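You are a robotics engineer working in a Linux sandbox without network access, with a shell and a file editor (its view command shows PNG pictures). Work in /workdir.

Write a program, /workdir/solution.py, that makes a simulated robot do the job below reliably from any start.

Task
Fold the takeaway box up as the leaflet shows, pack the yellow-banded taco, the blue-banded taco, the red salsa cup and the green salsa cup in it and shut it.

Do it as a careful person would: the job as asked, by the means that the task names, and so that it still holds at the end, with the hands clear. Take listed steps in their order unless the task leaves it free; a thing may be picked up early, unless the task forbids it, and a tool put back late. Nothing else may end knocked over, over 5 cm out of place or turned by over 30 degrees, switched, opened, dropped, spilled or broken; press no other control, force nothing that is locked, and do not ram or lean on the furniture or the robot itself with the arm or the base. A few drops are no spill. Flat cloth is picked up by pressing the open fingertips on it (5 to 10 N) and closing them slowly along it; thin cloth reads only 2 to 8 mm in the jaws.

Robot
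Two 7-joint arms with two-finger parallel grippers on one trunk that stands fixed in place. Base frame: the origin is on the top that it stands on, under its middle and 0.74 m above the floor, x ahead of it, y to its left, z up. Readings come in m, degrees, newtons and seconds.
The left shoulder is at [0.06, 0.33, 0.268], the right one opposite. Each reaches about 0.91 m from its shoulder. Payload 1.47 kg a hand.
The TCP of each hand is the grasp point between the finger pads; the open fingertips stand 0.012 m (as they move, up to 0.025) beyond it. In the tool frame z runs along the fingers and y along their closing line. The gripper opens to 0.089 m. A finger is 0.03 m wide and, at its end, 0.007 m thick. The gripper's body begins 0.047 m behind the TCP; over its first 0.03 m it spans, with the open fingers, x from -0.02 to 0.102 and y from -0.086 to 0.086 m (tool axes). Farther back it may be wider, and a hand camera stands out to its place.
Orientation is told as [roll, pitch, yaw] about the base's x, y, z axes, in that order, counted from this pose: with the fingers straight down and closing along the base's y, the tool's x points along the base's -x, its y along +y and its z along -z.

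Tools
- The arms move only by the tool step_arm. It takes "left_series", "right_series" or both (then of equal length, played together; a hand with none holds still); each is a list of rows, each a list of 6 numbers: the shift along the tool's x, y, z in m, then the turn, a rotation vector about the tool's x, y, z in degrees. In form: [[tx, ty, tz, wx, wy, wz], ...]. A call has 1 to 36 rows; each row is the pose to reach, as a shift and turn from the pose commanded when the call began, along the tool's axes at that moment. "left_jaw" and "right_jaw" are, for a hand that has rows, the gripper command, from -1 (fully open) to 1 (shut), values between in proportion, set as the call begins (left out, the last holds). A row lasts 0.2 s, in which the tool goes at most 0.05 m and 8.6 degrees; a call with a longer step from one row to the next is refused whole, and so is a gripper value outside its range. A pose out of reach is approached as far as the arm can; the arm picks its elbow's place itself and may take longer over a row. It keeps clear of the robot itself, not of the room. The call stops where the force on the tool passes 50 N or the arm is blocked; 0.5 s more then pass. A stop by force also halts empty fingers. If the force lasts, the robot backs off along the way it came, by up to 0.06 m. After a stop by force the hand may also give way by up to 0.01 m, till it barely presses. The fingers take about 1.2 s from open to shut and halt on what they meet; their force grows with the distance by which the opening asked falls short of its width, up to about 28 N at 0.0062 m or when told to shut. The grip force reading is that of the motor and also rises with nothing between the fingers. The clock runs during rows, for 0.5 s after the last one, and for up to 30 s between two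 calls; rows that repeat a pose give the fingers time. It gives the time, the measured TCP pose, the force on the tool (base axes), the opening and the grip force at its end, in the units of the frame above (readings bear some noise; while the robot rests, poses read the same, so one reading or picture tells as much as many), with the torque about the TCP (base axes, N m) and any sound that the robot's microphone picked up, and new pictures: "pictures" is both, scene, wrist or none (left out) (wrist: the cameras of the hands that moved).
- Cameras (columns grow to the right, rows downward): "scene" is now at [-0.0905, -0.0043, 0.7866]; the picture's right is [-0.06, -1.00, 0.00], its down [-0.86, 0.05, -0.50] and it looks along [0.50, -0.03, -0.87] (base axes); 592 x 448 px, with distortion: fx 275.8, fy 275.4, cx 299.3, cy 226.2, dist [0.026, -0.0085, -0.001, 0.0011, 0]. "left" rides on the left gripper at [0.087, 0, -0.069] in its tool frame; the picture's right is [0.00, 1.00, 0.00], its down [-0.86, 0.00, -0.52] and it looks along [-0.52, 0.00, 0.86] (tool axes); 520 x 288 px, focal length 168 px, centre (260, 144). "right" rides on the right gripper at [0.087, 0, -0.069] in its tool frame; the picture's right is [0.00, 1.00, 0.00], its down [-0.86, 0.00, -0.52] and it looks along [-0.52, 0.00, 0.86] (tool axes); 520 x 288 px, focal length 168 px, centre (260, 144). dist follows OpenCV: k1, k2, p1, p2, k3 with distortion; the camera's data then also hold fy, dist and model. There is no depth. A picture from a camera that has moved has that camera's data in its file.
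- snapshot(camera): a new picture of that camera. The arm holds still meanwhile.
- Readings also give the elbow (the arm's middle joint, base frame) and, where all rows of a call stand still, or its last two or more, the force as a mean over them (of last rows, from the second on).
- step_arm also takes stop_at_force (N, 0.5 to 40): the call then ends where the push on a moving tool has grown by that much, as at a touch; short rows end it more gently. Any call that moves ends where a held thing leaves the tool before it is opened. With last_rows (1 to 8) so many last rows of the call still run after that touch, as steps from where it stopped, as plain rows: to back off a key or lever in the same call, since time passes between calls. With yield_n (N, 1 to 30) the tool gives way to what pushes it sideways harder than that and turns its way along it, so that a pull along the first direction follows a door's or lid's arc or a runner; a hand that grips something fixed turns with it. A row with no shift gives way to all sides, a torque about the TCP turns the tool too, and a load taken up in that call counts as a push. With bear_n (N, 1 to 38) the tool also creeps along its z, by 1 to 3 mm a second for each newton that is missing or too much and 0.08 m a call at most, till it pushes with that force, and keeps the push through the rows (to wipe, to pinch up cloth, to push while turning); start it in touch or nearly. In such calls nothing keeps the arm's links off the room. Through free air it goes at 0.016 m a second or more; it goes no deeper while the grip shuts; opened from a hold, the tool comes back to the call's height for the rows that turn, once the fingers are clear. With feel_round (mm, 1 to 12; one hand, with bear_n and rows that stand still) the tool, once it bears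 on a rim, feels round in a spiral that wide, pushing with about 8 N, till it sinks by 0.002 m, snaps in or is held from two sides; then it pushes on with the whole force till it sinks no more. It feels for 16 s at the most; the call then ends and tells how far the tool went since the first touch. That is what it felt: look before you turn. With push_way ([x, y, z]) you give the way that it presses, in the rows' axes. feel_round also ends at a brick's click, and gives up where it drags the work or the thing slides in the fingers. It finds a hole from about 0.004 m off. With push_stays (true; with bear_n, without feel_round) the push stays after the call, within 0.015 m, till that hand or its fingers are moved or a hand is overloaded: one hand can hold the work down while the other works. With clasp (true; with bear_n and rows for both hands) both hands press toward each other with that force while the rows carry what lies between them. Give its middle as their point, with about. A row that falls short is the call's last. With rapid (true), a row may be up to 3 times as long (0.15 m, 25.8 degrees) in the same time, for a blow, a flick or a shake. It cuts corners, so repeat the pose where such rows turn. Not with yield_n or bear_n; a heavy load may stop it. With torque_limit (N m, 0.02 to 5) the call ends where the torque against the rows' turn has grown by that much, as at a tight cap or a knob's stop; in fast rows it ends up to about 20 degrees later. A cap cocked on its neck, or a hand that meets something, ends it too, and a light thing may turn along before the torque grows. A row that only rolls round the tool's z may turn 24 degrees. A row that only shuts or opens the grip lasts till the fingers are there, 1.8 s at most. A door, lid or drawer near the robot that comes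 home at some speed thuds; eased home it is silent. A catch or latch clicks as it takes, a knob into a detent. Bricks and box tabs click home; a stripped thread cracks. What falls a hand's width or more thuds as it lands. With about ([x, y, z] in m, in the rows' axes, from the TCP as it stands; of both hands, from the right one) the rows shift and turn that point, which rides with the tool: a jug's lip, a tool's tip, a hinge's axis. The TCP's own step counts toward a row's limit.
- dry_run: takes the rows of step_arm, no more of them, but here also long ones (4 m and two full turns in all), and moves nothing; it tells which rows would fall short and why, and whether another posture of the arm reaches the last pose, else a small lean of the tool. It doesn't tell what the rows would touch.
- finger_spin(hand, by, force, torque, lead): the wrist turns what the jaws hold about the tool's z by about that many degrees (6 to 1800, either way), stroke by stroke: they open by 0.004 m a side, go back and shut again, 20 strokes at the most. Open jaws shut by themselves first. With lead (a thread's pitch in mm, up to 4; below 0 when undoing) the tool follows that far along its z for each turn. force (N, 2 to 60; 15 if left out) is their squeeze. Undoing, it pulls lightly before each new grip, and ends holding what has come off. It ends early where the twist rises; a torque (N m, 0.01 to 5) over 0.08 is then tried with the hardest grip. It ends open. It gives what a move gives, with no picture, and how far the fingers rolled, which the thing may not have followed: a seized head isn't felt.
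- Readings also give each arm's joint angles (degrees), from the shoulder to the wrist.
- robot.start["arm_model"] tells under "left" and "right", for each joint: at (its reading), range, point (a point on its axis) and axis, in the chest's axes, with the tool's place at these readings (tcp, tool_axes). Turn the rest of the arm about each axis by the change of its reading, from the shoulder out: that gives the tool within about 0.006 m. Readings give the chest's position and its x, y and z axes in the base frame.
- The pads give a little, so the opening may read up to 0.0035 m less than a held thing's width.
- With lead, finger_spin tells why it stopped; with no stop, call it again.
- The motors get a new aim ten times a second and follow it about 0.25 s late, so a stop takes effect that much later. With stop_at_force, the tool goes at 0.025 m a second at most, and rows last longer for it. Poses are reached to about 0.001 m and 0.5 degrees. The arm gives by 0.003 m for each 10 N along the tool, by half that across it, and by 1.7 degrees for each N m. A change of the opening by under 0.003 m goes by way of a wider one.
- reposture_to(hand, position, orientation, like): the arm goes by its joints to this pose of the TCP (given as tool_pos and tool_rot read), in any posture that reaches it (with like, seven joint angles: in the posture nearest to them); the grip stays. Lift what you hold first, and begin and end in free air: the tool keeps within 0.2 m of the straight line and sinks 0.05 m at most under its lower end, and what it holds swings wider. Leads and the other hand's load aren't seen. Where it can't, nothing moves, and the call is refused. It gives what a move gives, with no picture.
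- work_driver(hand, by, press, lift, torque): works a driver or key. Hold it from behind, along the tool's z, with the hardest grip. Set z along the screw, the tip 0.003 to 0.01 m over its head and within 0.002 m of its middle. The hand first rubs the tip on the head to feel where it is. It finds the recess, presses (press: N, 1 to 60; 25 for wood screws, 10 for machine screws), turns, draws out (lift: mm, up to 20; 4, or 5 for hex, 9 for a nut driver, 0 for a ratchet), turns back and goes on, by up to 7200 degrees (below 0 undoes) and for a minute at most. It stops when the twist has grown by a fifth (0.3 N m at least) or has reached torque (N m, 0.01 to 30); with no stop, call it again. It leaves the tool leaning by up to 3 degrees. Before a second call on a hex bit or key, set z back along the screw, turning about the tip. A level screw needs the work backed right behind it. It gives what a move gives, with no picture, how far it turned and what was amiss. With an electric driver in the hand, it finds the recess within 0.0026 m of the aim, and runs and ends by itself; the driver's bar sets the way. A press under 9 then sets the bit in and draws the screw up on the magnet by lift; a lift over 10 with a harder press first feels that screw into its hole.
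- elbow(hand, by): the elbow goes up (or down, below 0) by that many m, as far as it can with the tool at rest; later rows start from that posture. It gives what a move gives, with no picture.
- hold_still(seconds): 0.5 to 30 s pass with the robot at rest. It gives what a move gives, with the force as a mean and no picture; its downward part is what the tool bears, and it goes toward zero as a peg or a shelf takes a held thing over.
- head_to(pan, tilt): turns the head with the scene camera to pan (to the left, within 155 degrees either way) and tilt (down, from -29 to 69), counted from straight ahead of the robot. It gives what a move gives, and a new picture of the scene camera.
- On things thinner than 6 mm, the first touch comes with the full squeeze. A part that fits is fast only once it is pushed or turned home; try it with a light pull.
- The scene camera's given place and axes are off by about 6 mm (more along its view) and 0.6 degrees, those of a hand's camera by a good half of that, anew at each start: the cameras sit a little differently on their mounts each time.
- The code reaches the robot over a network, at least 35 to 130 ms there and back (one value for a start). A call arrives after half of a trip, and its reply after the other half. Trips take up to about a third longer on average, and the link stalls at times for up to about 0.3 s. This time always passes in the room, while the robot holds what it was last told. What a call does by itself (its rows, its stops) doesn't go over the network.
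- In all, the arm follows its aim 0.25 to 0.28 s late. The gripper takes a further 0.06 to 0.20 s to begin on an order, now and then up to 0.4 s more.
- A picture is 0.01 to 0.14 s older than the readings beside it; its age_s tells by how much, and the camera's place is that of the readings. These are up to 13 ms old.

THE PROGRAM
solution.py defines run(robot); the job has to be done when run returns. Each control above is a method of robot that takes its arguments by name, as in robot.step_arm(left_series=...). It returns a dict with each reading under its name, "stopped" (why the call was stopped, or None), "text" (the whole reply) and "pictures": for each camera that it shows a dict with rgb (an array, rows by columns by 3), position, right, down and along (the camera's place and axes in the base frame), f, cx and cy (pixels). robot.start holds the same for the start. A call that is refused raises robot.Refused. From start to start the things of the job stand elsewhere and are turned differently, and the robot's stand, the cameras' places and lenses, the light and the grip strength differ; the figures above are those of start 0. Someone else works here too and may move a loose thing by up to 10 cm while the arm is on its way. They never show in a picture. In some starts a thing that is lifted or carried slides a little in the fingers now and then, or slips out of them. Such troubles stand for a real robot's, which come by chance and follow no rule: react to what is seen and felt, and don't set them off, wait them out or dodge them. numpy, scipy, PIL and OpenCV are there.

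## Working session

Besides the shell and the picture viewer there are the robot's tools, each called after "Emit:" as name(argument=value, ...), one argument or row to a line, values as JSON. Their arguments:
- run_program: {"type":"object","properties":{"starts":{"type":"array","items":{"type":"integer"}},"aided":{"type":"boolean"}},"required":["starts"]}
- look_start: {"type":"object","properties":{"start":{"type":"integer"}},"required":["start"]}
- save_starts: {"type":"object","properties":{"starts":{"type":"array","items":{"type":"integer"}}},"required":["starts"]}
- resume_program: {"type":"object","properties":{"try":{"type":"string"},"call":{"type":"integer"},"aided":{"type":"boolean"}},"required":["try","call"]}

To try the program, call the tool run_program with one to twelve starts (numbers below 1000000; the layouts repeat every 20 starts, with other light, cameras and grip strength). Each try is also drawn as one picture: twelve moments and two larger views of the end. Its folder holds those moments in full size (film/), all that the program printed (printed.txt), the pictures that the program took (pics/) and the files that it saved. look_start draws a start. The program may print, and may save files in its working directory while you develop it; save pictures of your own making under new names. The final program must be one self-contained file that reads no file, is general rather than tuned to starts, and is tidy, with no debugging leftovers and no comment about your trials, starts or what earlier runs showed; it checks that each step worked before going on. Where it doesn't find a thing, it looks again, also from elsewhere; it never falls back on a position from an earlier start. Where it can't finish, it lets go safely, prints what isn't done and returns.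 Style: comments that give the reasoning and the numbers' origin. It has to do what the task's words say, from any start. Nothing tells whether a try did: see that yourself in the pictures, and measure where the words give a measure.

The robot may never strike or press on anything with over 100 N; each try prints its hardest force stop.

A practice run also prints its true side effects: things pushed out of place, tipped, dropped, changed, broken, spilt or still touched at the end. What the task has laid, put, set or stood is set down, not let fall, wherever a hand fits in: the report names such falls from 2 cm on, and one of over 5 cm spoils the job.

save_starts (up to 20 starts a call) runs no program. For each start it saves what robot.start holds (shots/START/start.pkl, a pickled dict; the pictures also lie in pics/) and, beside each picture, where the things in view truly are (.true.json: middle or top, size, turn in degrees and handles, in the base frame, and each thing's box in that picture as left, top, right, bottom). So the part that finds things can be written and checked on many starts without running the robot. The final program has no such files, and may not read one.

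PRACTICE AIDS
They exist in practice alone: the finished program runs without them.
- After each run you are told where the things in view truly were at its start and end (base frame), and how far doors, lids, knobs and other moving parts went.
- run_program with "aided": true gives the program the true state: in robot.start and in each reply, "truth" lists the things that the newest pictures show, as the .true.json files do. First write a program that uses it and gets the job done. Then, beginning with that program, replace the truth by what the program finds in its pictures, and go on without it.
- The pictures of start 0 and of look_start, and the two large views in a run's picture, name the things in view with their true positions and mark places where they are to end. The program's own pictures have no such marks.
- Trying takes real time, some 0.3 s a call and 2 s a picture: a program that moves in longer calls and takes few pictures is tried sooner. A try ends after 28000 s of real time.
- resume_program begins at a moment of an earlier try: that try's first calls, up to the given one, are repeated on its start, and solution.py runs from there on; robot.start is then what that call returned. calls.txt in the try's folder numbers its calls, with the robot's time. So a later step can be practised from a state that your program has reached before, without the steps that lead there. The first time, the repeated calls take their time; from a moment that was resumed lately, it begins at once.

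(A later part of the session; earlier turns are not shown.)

```bash
cd /workdir; cat dev/steps.py; cat dev/e1.py
```

```text
LEAD=np.array([-.015,0,0])
def hold_down(b,h,x,y,yaw,w,N=25,z=.003,lx=0,ly=0):
    H=lambda zz:b.P([x,y,zz],yaw,lx,ly,w,off=(.015*np.sign(-lx*math.cos(math.radians(yaw))),0,0))
    b.move(**{h:H(z+.004)},**W(h,w),hold=1)
    b.move(**{h:H(z-N*.0003)},v=.005,hold=1); b.st('hold',h)
def pick_worker(b):
    def room(h):
        s=SIDE[h]; w=b.P([.08,.03*s,0],0)[:2]; k=b.P([-.03,.03*s,0],0)[:2]
        def d(p,a,c): t=np.clip((p-a)@(c-a)/((c-a)@(c-a)),0,1); return np.linalg.norm(p-a-t*(c-a))
        return min(d(k,np.array([.06,.33*s]),w),d(w,np.array([.06,-.33*s]),k))
    log('room',room('left'),room('right'))
    return max(HANDS,key=room)
def front_wall(b,h):
    s=SIDE[h]; k=OTHER[h]; Y=.03*s; go=lambda p,**kw:b.move(**{h:p},**kw)
    b.move(**{k:b.P([-.02,Y,.06],0,-14,w=.089),h:b.P([.145,Y,.05],180*s)},**W(k,.089),**W(h,0))
    hold_down(b,k,-.035,Y,0,.089,N=30,lx=-14)
    Q=lambda x,z,lx=0:b.P([x,Y,z],180*s,lx,off=LEAD)
    def edge(a,pre,below):
        c,s=cs(a); return (.064+.0573*c+.0015*s-pre,.0015+.0573*s-.0015*c-below)
    go(Q(.128,.006),hold=1); go(Q(.128,.0005),v=.003,hold=1); b.st('down',h)
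    go(Q(.1213-.009,.0005),v=.004,hold=1); b.st('push',k,h)
    go([Q(*edge(a,.009,-.0005)) for a in range(4,25,4)],hold=1,pictures='wrist'); b.st('stroke1',k,h)
    go([Q(.13,.024),Q(.13,.006)],v=.01,hold=1,pictures='wrist'); b.st('rel',h)
    go(Q(.128,.0005),v=.003,hold=1)
    go(Q(.1213-.006,.0005),v=.004,hold=1); b.st('push',k,h)
    go([Q(*edge(a,.006,.003)) for a in range(8,41,4)],hold=1,pictures='wrist'); b.st('stroke2',k,h)
    go([Q(*edge(a,np.interp(a,[40,80],[.006,.003]),np.interp(a,[40,80],[.003,.010])),np.interp(a,[40,100],[0,21])) for a in range(48,89,8)],hold=1,pictures='wrist'); b.st('stroke2',k,h)
    def face(a,r=.047):
        c,s=cs(a); return (.064+r*c+.0015*s,.0015+r*s-.0015*c,np.interp(a,[40,100],[0,21]))
    go([Q(*face(a)) for a in range(96,161,8)],hold=2,pictures='wrist'); b.st('over',k,h)
    press(b,h)
    go([Q(*face(a)) for a in range(150,69,-20)]+[Q(.11,.08)],hold=2,pictures='wrist'); b.st('rel',k,h)
def park(h): return np.array([.33,.25*SIDE[h],.18,90*SIDE[h],0,0])
def carry(b,h,xc,yc):
    s=SIDE[h]; k=OTHER[h]; go=lambda p,**kw:b.move(**{h:p},**kw)
    b.move(**{k:[b.P([-.03,.03*s,.1],0,-14,w=.089),park(k)]})
    G=lambda z:b.P([.065,.035*s,z],90*s)
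    go(G(.08),**W(h,.04)); go(G(.03),hold=1); go(G(.03),**W(h,0),hold=5); b.st('pinch',h)
    O0=b.O.copy(); a0=b.a; path=[]
    for f in np.linspace(0,1,11)[1:]:
        b.O=O0+(np.array([xc,yc,0])-O0)*f; b.a=a0*(1-f); path.append(G(.03))
    go(path,v=.015,hold=1); b.st('moved',h)
    go(G(.03),**W(h,.04),hold=3); go(G(.15),pictures='both'); b.st('up',h)
def bear(b,k,want):
    for i in range(5):
        e=b.force(k)-want
        if np.abs(e).max()<2.5 or MOCK: break
        d=e*.00042
        if b.force(k)[2]<5: d[:2]=0
        p=b.cmd[k].copy(); p[:3]+=b.B@np.clip(d,-.006,.006); b.move(**{k:p},hold=2)
    b.st(f'bear{i}',k)
def press(b,h,N=24,seconds=12):
    b.st('press',h); b.last=b.r.hold_still(seconds=seconds); b.move(**{h:b.cmd[h]},pictures='wrist'); b.st('held',h)
def back_wall(b,h):
    s=SIDE[h]; k=OTHER[h]; go=lambda p,**kw:b.move(**{h:p},**kw)
    r0=.170; Y=.116*s
    def edge(a,pre=0,below=0):
        c,sn=cs(a); r=r0-pre; return np.array((-.064-r*c-.0015*sn,.0015+r*sn-.0015*c-below))
    Q=lambda x,z,dy=0:b.P([x,Y+dy*s,z],270*s,-8,-3*s,w=.089,off=(0,-s*.0445,0))
    def way(v): return list(map(float,axes(b.cmd[h]).T@b.B@unit(v)))
    def rel(d,dy=0):
        p=b.cmd[h].copy(); p[:3]+=b.B@[d[0],-s*dy,d[1]]; return p
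    b.move(**{k:b.P([-.02,.01*s,.1],-180*s,14,w=.089),h:Q(-.245,.06)},**W(k,.089),**W(h,.089))
    hold_down(b,k,-.008,.01*s,-180*s,.089,N=34,lx=14); bear(b,k,(4,0,30))
    for attempt in range(6):
        a0=4 if attempt else 0
        go(Q(-.242,.004),hold=1)
        go(b.cmd[h],hold=4,bear_n=4); b.unsure[h]=False
        go(rel((0,.0012)),hold=10,bear_n=5,push_way=way([1,0,0])); b.st('touch',h); b.unsure[h]=False
        pr=lambda a:np.interp(a,[25,45,75],(.0055,.003,.001) if attempt else (.006,.006,.006))
        path=lambda A:[rel(edge(a,pr(a))-edge(a0),.3*pr(a)) for a in A]
        first=[rel((.003,-.0005),.001)]+path([a0,a0,a0+2]+list(np.arange(a0+6,47,6))); then=path(range(52,89,6))
        go(first,hold=3,pictures='both'); b.st('stroke',k,h)
        if b.last['stopped']: bear(b,k,(4,0,30))
        elif attempt and (b.force(h)[0]<-1.5 or MOCK):
            go(then,hold=3,pictures='both'); b.st('on',k,h)
            if b.force(h)[0]<-.8 or MOCK: break
        p=b.tip(h); go([Q(p[0]-.06,p[2]-.007),Q(-.245,.06),Q(-.245,.01)],v=.03,pictures='both'); b.st('rel',h)
    go([Q(*edge(a,-.004,.02)) for a in range(75,29,-11)]+[Q(-.24,.07),Q(-.24,.07,.03)],hold=1,pictures='both'); b.st('rel',h)
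    def Q(x,z,y=.116,lx=0): return b.P([x,y*s,z],265*s,lx,-s*np.interp(x,[-.2,-.15],[4,0]),off=(0,s*.0045,0))
    b.move(**{k:[b.P([-.02,.01*s,.1],-180*s,14,w=.089),b.P([0,-.19*s,.1],-270*s,0,-15*s,w=.089)],h:Q(-.25,.07)},**W(h,0))
    hold_flap(b,k)
    def face(a,r):
        c,sn=cs(a); return (-.064-r*c-.0015*sn,.0015+r*sn-.0015*c)
    go([Q(-.25,.03)]+[Q(*(edge(a,0,.025)-[.0095,0])) for a in range(22,91,6)],hold=1,pictures='both'); b.st('edge',h)
    go([Q(*face(a,r),lx=l) for a,r,l in ((90,.14,0),(98,.14,-4),(106,.14,-8),(114,.135,-12),(122,.125,-15),(128,.11,-15))],hold=1,pictures='both'); b.st('face',h)
    go([Q(*face(a,r),y,l) for a,r,y,l in ((128,.10,.06,-15),(130,.085,.04,-15),(132,.07,.04,-15),(134,.057,.04,-12),(138,.047,.04,-8),(146,.047,.04,-4),(156,.047,.04,0))],hold=2,pictures='both'); b.st('over',k,h)
    press(b,h)
    go([Q(*face(a,r),.04,l) for a,r,l in ((140,.05,-5),(130,.07,-12),(120,.11,-15),(105,.16,-15))]+[Q(-.11,.2,.06,-10),Q(-.11,.2,.19)],hold=2,pictures='both'); b.st('rel',k,h)
def hold_flap(b,k):
    s=SIDE[k]; H=lambda z:b.P([-.008,.185*s,z],270*s,0,15*s,.089,off=(.015,0,0))
    b.move(**{k:H(.04)},**W(k,.089),hold=2); b.move(**{k:H(.007)},hold=1); b.move(**{k:H(-.005)},v=.005,hold=1); b.st('hold',k)
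def fold_ear(b,h,f,top):
    s=SIDE[h]; go=lambda p,**kw:b.move(**{h:p},**kw)
    def at(a,d=.04,z=.022):
        ca,sa=cs(a); p=[f*(.064-d*sa+.006*ca),s*(.095+d*ca+.006*sa),z]
        ly=np.interp(a,[40,110],[30,0]) if f<0 else 10; lx=np.interp(a,[0,60],[10,22]) if f<0 else 0
        return b.P(p,270*s,lx,ly*s,off=(-.015,0,0))
    a0=-60
    go([at(a0,.09,.1),at(a0,.045,.06),at(a0)],**W(h,0))
    go([at(a) for a in np.linspace(-45,top,15)],hold=2,pictures='wrist'); b.st('ear',h)
    go([at(a) for a in np.linspace(top,55,6)]+[at(55,.08,.09)],hold=1,pictures='wrist'); b.st('rel',h)
def side_flap(b,h,X=.012):
    s=SIDE[h]; k=OTHER[h]; go=lambda p,**kw:b.move(**{h:p},**kw)
    H=lambda z:b.P([-.015,-.045*s,z],-270*s,0,-14*s)
    Q=lambda u,z,lean=0,x=X,w=0.,lx=8:b.P([x,(.0983-u)*s,z],180*s,lx,lean*s,w)
    b.move(**{k:H(.09),h:Q(-.14,.06,40,.06,lx=15)},**W(k,0),**W(h,0),hold=3)
    b.move(**{k:H(.008)},hold=1); b.move(**{k:H(-.003)},v=.005,hold=1); bear(b,k,(0,0,20))
    go([Q(-.145,-.026,40,.06,lx=15),Q(-.108,-.026,40,.06,lx=15)],v=.025,hold=1,pictures='wrist'); b.st('under',h)
    def arc(a):
        c,sn=cs(a); return Q(-.105*c-.006*sn,.105*sn,np.interp(a,[20,80],[40,10]),np.interp(a,[20,70],[.06,X]),lx=np.interp(a,[20,70],[15,8]))
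    go([arc(a) for a in range(-8,89,8)],hold=1,pictures='both'); b.st('up',k,h)
    w=.04
    def over(f):
        c,sn=cs(f); return Q(.003+.042*sn-w/2-.0045,.06+.042*c+.002*sn,np.interp(f,[60,90],[15,15]),w=w)
    go([over(0)],**W(h,w),hold=2); b.st('open',h)
    go([over(f) for f in range(10,91,10)],hold=1,pictures='both'); b.st('over',k,h)
    go([Q(w/2-.002,z,l,w=w) for z,l in ((.05,12),(.04,8),(.03,4),(.02,0),(.015,0))],hold=1,pictures='both'); b.st('down',k,h)
    go([Q(.0035,.015,w=.01)],**W(h,0),v=.005,hold=5,pictures='both'); b.st('pinch',k,h)
    go([Q(.0035,.015,w=.01)],**W(h,.03),hold=3); go(Q(-.03,.15,10),pictures='both'); b.st('rel',k,h)
def run(robot):
    b=Bot(robot); b.O=np.array([.379,-.001,0]); b.a=0
    if MOCK: b.repo('left',park('left')); b.repo('right',b.P([.065,-.035,.15],-90))
    b.move(right=b.P([-.1,-.15,.15],-200))
    back_wall(b,'right')
    b.move(right=b.P([0,-.2,.12],-270,0,-10),pictures='both'); b.st('look')
    b.frame()
    for h in ('right','left'):
        s=SIDE[h]
        fold_ear(b,h,-1,155)
        fold_ear(b,h,1,160)
        b.move(**{h:b.P([0,.2*s,.1],270*s,0,15*s)},pictures='both'); b.st('look')
        if h=='right':
            b.move(left=b.P([0,.2,.1],270,0,15)); hold_flap(b,'right')
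    b.move(right=b.P([0,-.2,.1],-270,0,-15),pictures='both'); b.st('look')
    b.frame()
    side_flap(b,'right')
    b.move(left=b.P([0,.1,.15],270,0,15),right=b.P([0,-.17,.1],-270,0,-15),pictures='both'); b.st('end')
```

```bash
cd /workdir; ls pics start0 start0/pics runs | head -80; ls runs/038_start9 runs/038_start9/pics | head -100; cat runs/036_start9/log.txt | head -60
```

```text
pics:

runs:
002_start0
003_start0
004_start0
005_start13
006_start13
007_start13
008_start13
009_start13
010_start13
011_start13
012_start13
013_start13
014_start13
015_start9
016_start9
017_start9
018_start9
019_start9
020_start9
021_start9
022_start9
023_start9
024_start9
025_start9
026_start9
027_start9
028_start9
029_start9
030_start9
031_start9
032_start9
033_start9
034_start9
035_start9
036_start9
037_start9
038_start9

start0:
pics

start0/pics:
000_left.json
000_left.png
000_right.json
000_right.png
000_scene.json
000_scene.png
runs/038_start9:
calls.txt
film
film.png
log.txt
pics
printed.txt
solution.py

runs/038_start9/pics:
039_right.json
039_right.png
039_scene.json
039_scene.png
054_right.json
054_right.png
054_scene.json
054_scene.png
055_right.json
055_right.png
055_scene.json
055_scene.png
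060_right.json
060_right.png
060_scene.json
060_scene.png
061_right.json
061_right.png
061_scene.json
061_scene.png
066_right.json
066_right.png
066_scene.json
066_scene.png
067_right.json
067_right.png
067_scene.json
067_scene.png
071_right.json
071_right.png
071_scene.json
071_scene.png
072_right.json
072_right.png
072_scene.json
072_scene.png
076_right.json
076_right.png
076_scene.json
076_scene.png
077_right.json
077_right.png
077_scene.json
077_scene.png
078_right.json
078_right.png
078_scene.json
078_scene.png
084_right.json
084_right.png
084_scene.json
084_scene.png
085_right.json
085_right.png
085_scene.json
085_scene.png
086_right.json
086_right.png
086_scene.json
086_scene.png
089_right.json
089_right.png
090_right.json
090_right.png
090_scene.json
090_scene.png
091_right.json
091_right.png
091_scene.json
091_scene.png
093_right.json
093_right.png
094_right.json
094_right.png
097_right.json
097_right.png
098_right.json
098_right.png
099_right.json
099_right.png
099_scene.json
099_scene.png
105_left.json
105_left.png
107_left.json
107_left.png
109_left.json
109_left.png
110_left.json
110_left.png
hold t73.0 L[-19.9,-10.8,5.8] F[-6.2,4.9,22.4] w89 
bear4 t79.0 L[-20.1,-9.8,5.5] F[4.4,0.2,30.5] w90 
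touch t84.8 R[-190.6,-113.0,3.4] F[-2.4,0.2,1.0] w89 
stroke t87.8 L[-19.3,-8.9,5.4] F[5.5,0.1,29.2] w90 R[-143.8,-112.8,115.7] F[-0.7,0.7,-0.4] w89 BW=5 FW=91 FE-=-36 LW-=1 L=1 FE+=-36 box=[(0.381,-0.002,0.002,91.0,0)]
rel t89.8 R[-200.1,-115.8,7.9] F[-0.1,-0.4,0.1] w89 BW=4 FW=91 FE-=-36 L=1 box=[(0.381,-0.002,0.002,91.0,0)]
touch t95.2 R[-187.4,-116.0,3.8] F[-2.5,0.2,0.8] w89 
stroke t99.6 L[-19.0,-8.7,5.3] F[6.0,0.5,29.2] w90 R[-27.6,-116.6,165.1] F[-1.9,0.3,0.2] w89 BW=77 FW=91 FE-=-36 LW-=2 L=14 box=[(0.382,-0.002,0.002,91.0,0)]
rel t101.8 R[-194.1,-146.5,73.1] F[-1.0,-0.6,-0.1] w89 BW=31 FW=91 FE-=-36 LW-=1 L=4 box=[(0.382,-0.002,0.002,91.0,0)]
hold t109.2 L[-6.4,171.1,6.1] F[-6.1,2.4,23.8] w89 
edge t112.6 R[-84.4,-118.1,146.8] F[-0.4,-1.2,-1.2] w0 LW-=5 L=11 FE+=-36 IW+=1 WT+=-1 box=[(0.377,-0.001,0.002,90.0,0)]
face t114.6 R[-2.1,-117.6,87.9] F[-0.5,1.0,1.3] w0 LW-=3 FE+=-36 IW+=1 WT+=-1 box=[(0.377,-0.001,0.002,90.0,0)]
over t117.2 L[-4.3,171.0,6.3] F[-3.2,0.0,21.1] w90 R[-23.6,-38.3,32.1] F[-10.1,-3.1,28.5] w0 BW=144 FW=91 BE-=-12 LW-=1 L=5 BE+=-12 box=[(0.381,0.0,0.002,91.0,0)]
press t117.2 R[-23.6,-38.3,32.1] F[-10.1,-3.1,28.5] w0 BW=144 FW=91 BE-=-12 LW-=1 L=5 BE+=-12 box=[(0.381,0.0,0.002,91.0,0)]
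held t130.6 R[-22.0,-38.4,26.7] F[0.1,1.1,10.3] w0 BW=150 FW=91 BE-=-38 LW-=1 L=5 BE+=-38 box=[(0.381,0.0,0.002,91.0,0)]
rel t133.8 L[-4.2,170.9,6.3] F[-2.6,-0.1,21.4] w90 R[-114.1,-190.8,201.5] F[0.2,-0.8,-0.3] w0 BW=90 FW=91 LW-=1 BE+=-18 FE+=-36 box=[(0.381,0.0,0.002,91.0,0)]
start t135.2 BE-=-18 LW-=1 BE+=-18 FE+=-36 IW+=1 box=[(0.381,0.0,0.002,91.0,0)]
look t136.4 BE-=-18 LW-=1 BE+=-18 FE+=-36 IW+=1 box=[(0.381,0.0,0.002,91.0,0)]
```

View /workdir/start0/pics/000_scene.png

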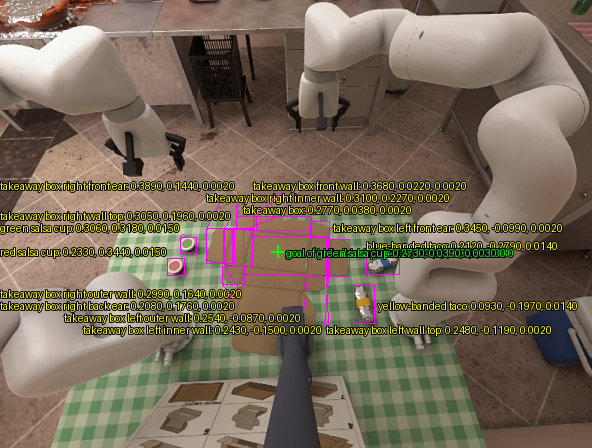

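View /workdir/runs/038_start9/film.png

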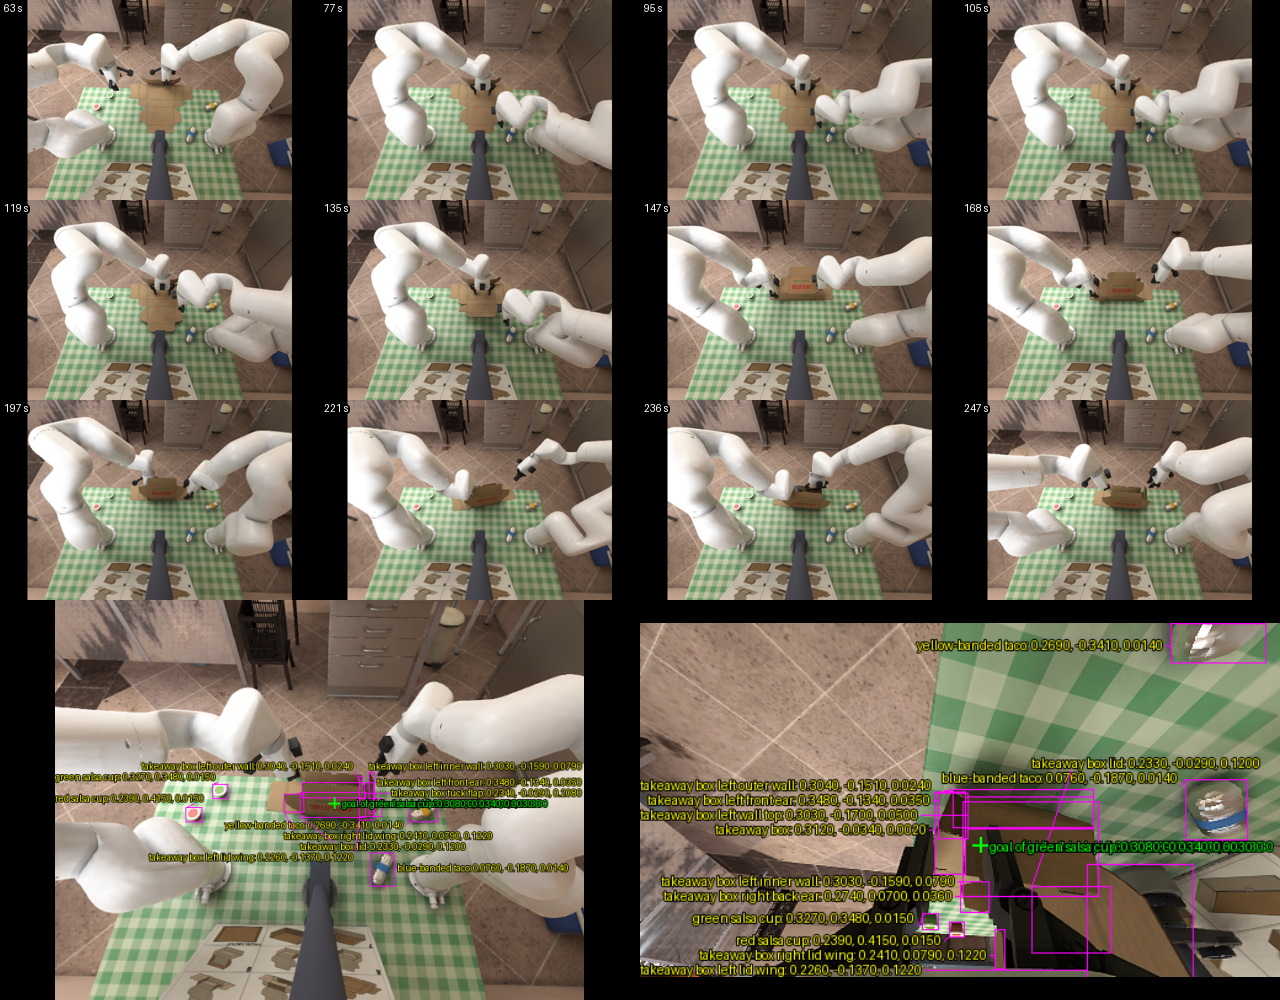

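```bash
cd /workdir; cat runs/038_start9/log.txt | cut -c1-220; cat runs/038_start9/calls.txt | tail -70 | cut -c1-150
```

```text
hold t73.2 L[-20.2,-10.3,6.1] F[-7.2,6.1,20.9] w90 
bear4 t78.0 L[-20.3,-9.3,5.5] F[3.4,0.3,28.9] w90 
touch t83.9 R[-188.6,-114.7,9.5] F[-1.4,-0.7,2.2] w89 
stroke t87.3 L[-20.4,-9.2,5.4] F[3.3,0.9,29.6] w90 R[-141.0,-115.1,119.9] F[-0.1,-0.4,-0.0] w89 FW=91 FE-=-36 FE+=-36 box=[(0.38,-0.002,0.002,90.0,0)]
rel t89.1 R[-199.4,-116.3,15.0] F[0.1,0.9,0.0] w89 FW=91 FE-=-36 box=[(0.38,-0.002,0.002,90.0,0)]
touch t94.5 R[-187.8,-116.2,9.7] F[-1.8,-0.5,3.1] w89 
stroke t97.9 L[-20.5,-9.2,5.4] F[2.8,1.1,29.4] w90 R[-135.2,-115.7,117.8] F[-0.1,0.1,0.2] w89 FW=91 FE-=-36 FE+=-36 box=[(0.38,-0.002,0.002,90.0,0)]
rel t99.7 R[-200.8,-115.8,15.4] F[0.3,0.2,0.5] w89 FW=91 FE-=-36 box=[(0.38,-0.002,0.002,90.0,0)]
touch t105.1 R[-190.0,-115.9,8.7] F[-2.8,0.1,0.9] w89 
stroke t108.5 L[-19.8,-8.9,5.5] F[4.7,0.9,28.6] w90 R[-137.5,-115.3,118.0] F[0.4,-0.1,0.1] w89 FW=91 FE-=-36 FE+=-36 box=[(0.381,-0.001,0.002,91.0,0)]
rel t110.3 R[-199.5,-116.6,16.4] F[-0.6,0.6,-0.8] w89 FW=91 FE-=-36 box=[(0.381,-0.001,0.002,91.0,0)]
touch t115.7 R[-188.3,-117.0,8.8] F[-2.6,0.3,0.1] w89 
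stroke t119.0 L[-18.5,-8.3,5.5] F[5.7,1.6,27.4] w90 R[-135.2,-116.6,117.1] F[0.1,-0.6,0.6] w89 FW=91 FE-=-36 LW-=1 FE+=-36 box=[(0.382,-0.001,0.002,91.0,0)]
rel t120.8 R[-201.0,-114.4,15.0] F[0.2,0.3,0.5] w89 FW=91 FE-=-36 LW-=1 L=8 box=[(0.382,-0.001,0.002,91.0,0)]
touch t126.2 R[-184.8,-114.6,8.6] F[-1.2,0.1,0.1] w89 
stroke t129.6 L[-18.1,-8.2,5.4] F[6.6,1.8,27.5] w90 R[-129.9,-116.4,117.5] F[-2.2,0.4,0.2] w89 BW=21 FW=91 FE-=-36 LW-=1 L=36 box=[(0.383,-0.001,0.002,92.0,0)]
on t132.2 L[-18.2,-8.2,5.4] F[6.5,1.4,27.1] w90 R[-20.8,-115.6,167.3] F[-1.3,-0.8,0.5] w89 BW=64 FW=91 FE-=-36 LW-=2 L=36 box=[(0.383,-0.001,0.002,92.0,0)]
rel t134.7 R[-195.3,-146.1,75.5] F[0.1,0.2,-0.5] w89 BW=26 FW=91 FE-=-36 LW-=1 L=16 box=[(0.383,-0.001,0.002,92.0,0)]
hold t142.0 L[-5.9,170.7,6.2] F[-7.2,1.6,22.9] w90 
edge t145.4 R[-84.4,-117.4,148.0] F[-1.4,0.7,-0.3] w0 LW-=4 L=30 FE+=-36 IW+=1 box=[(0.373,-0.002,0.002,92.0,0)]
face t147.4 R[-2.1,-115.0,89.6] F[-0.9,0.0,1.5] w0 FE-=-36 LW-=3 L=30 FE+=-36 IW+=1 box=[(0.373,-0.002,0.002,92.0,0)]
over t150.1 L[-4.0,170.6,6.3] F[-3.0,1.4,20.9] w90 R[-24.3,-39.1,36.1] F[-11.6,-7.7,32.4] w0 BW=144 BE-=-13 LW-=1 L=18 BE+=-13 FE+=-36 IW+=1 box=[(0.373,-0.002,0.002,92.0,0)]
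press t150.1 R[-24.3,-39.1,36.1] F[-11.6,-7.7,32.4] w0 BW=144 BE-=-13 LW-=1 L=18 BE+=-13 FE+=-36 IW+=1 box=[(0.373,-0.002,0.002,92.0,0)]
held t163.5 R[-21.2,-38.7,30.2] F[1.5,-1.6,12.6] w0 BW=152 BE-=-43 L=6 BE+=-43 FE+=-36 IW+=1 box=[(0.373,-0.002,0.002,92.0,0)]
rel t166.7 L[-3.9,170.7,6.3] F[-2.8,1.9,20.9] w90 R[-115.1,-193.3,199.6] F[0.2,-0.8,0.2] w0 BW=94 FW=86 BE-=-22 L=16 BE+=-22 FE+=-36 IW+=1 box=[(0.373,-0.002,0.002,92.0,0)]
look t168.1 BE-=-22 BE+=-22 FE+=-36 IW+=1 box=[(0.373,-0.002,0.002,92.0,0)]
frame [0.373, -0.002, 0.0] 1.7534
ear t174.1 R[-40.2,-77.2,22.7] F[0.6,0.1,0.3] w0 BW=82 BE-=149 WT-=1 BE+=-22 FE+=-36 IW+=1 box=[(0.374,-0.002,0.002,92.0,0)]
rel t176.9 R[-1.5,-161.0,84.4] F[0.2,-0.7,-0.1] w0 BE-=77 WT-=1 BE+=-22 FE+=-36 IW+=1 box=[(0.374,-0.002,0.002,92.0,0)]
ear t183.0 R[45.3,-74.0,20.7] F[-0.7,-0.5,0.7] w0 FW=79 BE-=77 FE-=162 WT-=1 BE+=-22 FE+=-36 IW+=1 box=[(0.372,-0.002,0.002,91.0,0)]
rel t185.4 R[2.0,-161.4,88.2] F[0.4,-0.5,0.0] w0 BE-=77 FE-=85 WT-=1 BE+=-22 FE+=-36 IW+=1 box=[(0.372,-0.002,0.002,91.0,0)]
look t186.3 BE-=77 WT-=1 BE+=-22 FE+=-36 IW+=1 box=[(0.372,-0.002,0.002,91.0,0)]
hold t191.3 R[-6.2,-171.2,5.8] F[-9.5,-4.5,35.1] w89 
ear t197.3 L[-40.4,77.7,21.6] F[0.7,-0.0,0.5] w0 BW=82 BE-=77 FE-=85 IW-=1 WT-=-1 L=16 BE+=148 box=[(0.372,-0.001,0.002,91.0,0)]
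rel t200.1 L[-2.1,161.4,85.1] F[0.5,-0.7,-0.9] w0 BE-=77 FE-=85 IW-=1 WT-=-1 BE+=77 box=[(0.372,-0.001,0.002,91.0,0)]
   !! ['stopped in row 11 (left hand): the force on the tool passed its limit at 54 N (the readings are from after the stop); the commanded pose is now the measured one']
ear t204.7 L[49.1,141.1,37.2] F[0.1,-0.0,0.4] w0 BE-=77 FE-=85 FE+=-27 OW+=1 box=[(0.339,-0.019,0.002,102.0,0)]
rel t207.3 L[0.7,160.7,87.3] F[0.2,-0.2,0.7] w0 BE-=77 FE-=85 FE+=-29 box=[(0.334,-0.019,0.002,103.0,0)]
look t208.1 BE-=77 FE-=85 FE+=-29 box=[(0.334,-0.019,0.002,103.0,0)]
look t209.3 BE-=77 FE-=85 FE+=-29 box=[(0.334,-0.019,0.002,103.0,0)]
frame [0.334, -0.019, 0.0] 13.1906
bear4 t222.0 L[-14.4,44.0,6.4] F[0.3,0.7,20.3] w0 
under t224.0 R[60.3,-205.2,-27.0] F[0.9,-0.2,0.3] w0 BW=79 FW=90 IW-=1 OW-=3 WT-=1 L=16 BE+=77 FE+=-29 box=[(0.333,-0.02,0.002,104.0,0)]
   !! ['the left wrist leant on something, up to 12 N']
up t227.4 L[-18.8,40.9,7.5] F[-9.0,-6.6,19.5] w0 R[15.9,-111.4,104.7] F[8.3,-4.9,2.0] w0 BW=76 FW=89 FE-=90 IW-=5 OW-=90 L=18 BE+=77 FE+=-29 box=[(0.312,-0.031,0.003,89.0,1)]
   !! ['the left wrist leant on something, up to 10 N']
open t228.6 R[13.2,-121.7,99.4] F[7.3,-3.8,-0.6] w40 
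   !! ['the left wrist leant on something, up to 6 N']
over t231.7 L[-17.4,42.9,6.4] F[-4.6,-1.8,19.3] w0 R[13.6,-79.8,62.8] F[2.3,-4.1,6.2] w42 BW=74 FW=88 FE-=108 IW-=41 OW-=91 WT-=49 BE+=77 FE+=-29 box=[(0.309,-0.031,0.002,87.0,0)]
   !! ['the left wrist leant on something, up to 15 N']
down t233.5 L[-15.5,41.7,6.5] F[-3.7,-7.4,16.1] w0 R[14.0,-78.8,23.8] F[2.1,0.5,9.5] w70 BW=74 FW=76 BE-=89 FE-=88 IW-=62 OW-=86 BE+=77 FE+=-25 box=[(0.311,-0.033,0.002,86.0,0)]
   !! ['the left wrist leant on something, up to 15 N']
pinch t235.7 L[-14.2,40.8,6.8] F[-1.4,-7.2,12.3] w0 R[12.4,-89.4,24.2] F[-1.7,7.6,8.0] w70 BW=74 FW=75 BE-=88 IW-=70 OW-=86 BE+=77 FE+=-22 box=[(0.312,-0.034,0.002,86.0,0)]
   !! ['the left wrist leant on something, up to 16 N']
   !! ['the left wrist leant on something, up to 6 N', 'stopped in row 3 (right hand): the held thing left the tool; the commanded pose is now the measured one']
rel t244.1 L[-14.9,41.6,6.9] F[-0.9,0.1,2.4] w0 R[11.8,-107.7,65.9] F[1.6,-0.8,1.3] w30 BW=74 FW=76 FE-=85 IW-=63 OW-=71 BE+=77 FE+=-29 box=[(0.311,-0.035,0.001,86.0,0)]
end t247.1 BE-=77 FE-=85 IW-=39 OW-=51 WT-=24 L=16 BE+=77 TF=1 box=[(0.312,-0.034,0.002,86.0,0)]
39 87.3 s step_arm
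40 89.1 s step_arm
41 90.1 s step_arm
42 91.7 s step_arm
43 94.5 s step_arm
44 97.9 s step_arm
45 99.7 s step_arm
46 100.7 s step_arm
47 102.3 s step_arm
48 105.1 s step_arm
49 108.5 s step_arm
50 110.3 s step_arm
51 111.3 s step_arm
52 112.9 s step_arm
53 115.7 s step_arm
54 119.0 s step_arm
55 120.8 s step_arm
56 121.9 s step_arm
57 123.4 s step_arm
58 126.2 s step_arm
59 129.6 s step_arm
60 132.2 s step_arm
61 134.7 s step_arm
62 138.3 s step_arm
63 139.7 s step_arm
64 140.7 s step_arm
65 142.0 s step_arm
66 145.4 s step_arm
67 147.4 s step_arm
68 150.1 s step_arm
69 162.7 s hold_still
70 163.5 s step_arm
71 166.7 s step_arm
72 168.1 s step_arm
73 170.1 s step_arm
74 174.1 s step_arm
75 176.9 s step_arm
76 179.0 s step_arm
77 183.0 s step_arm
78 185.4 s step_arm
79 186.3 s step_arm
80 187.5 s step_arm
81 188.9 s step_arm
82 189.9 s step_arm
83 191.3 s step_arm
84 193.3 s step_arm
85 197.3 s step_arm
86 200.1 s step_arm
87 202.1 s step_arm
88 204.7 s step_arm
89 207.3 s step_arm
90 208.1 s step_arm
91 209.3 s step_arm
92 213.4 s step_arm
93 214.6 s step_arm
94 215.9 s step_arm
95 217.1 s step_arm
96 218.3 s step_arm
97 219.7 s step_arm
98 220.8 s step_arm
99 222.0 s step_arm
100 224.0 s step_arm
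101 227.4 s step_arm
102 228.6 s step_arm
103 231.7 s step_arm
104 233.5 s step_arm
105 235.7 s step_arm
106 242.9 s step_arm
107 244.1 s step_arm
108 247.1 s step_arm
```

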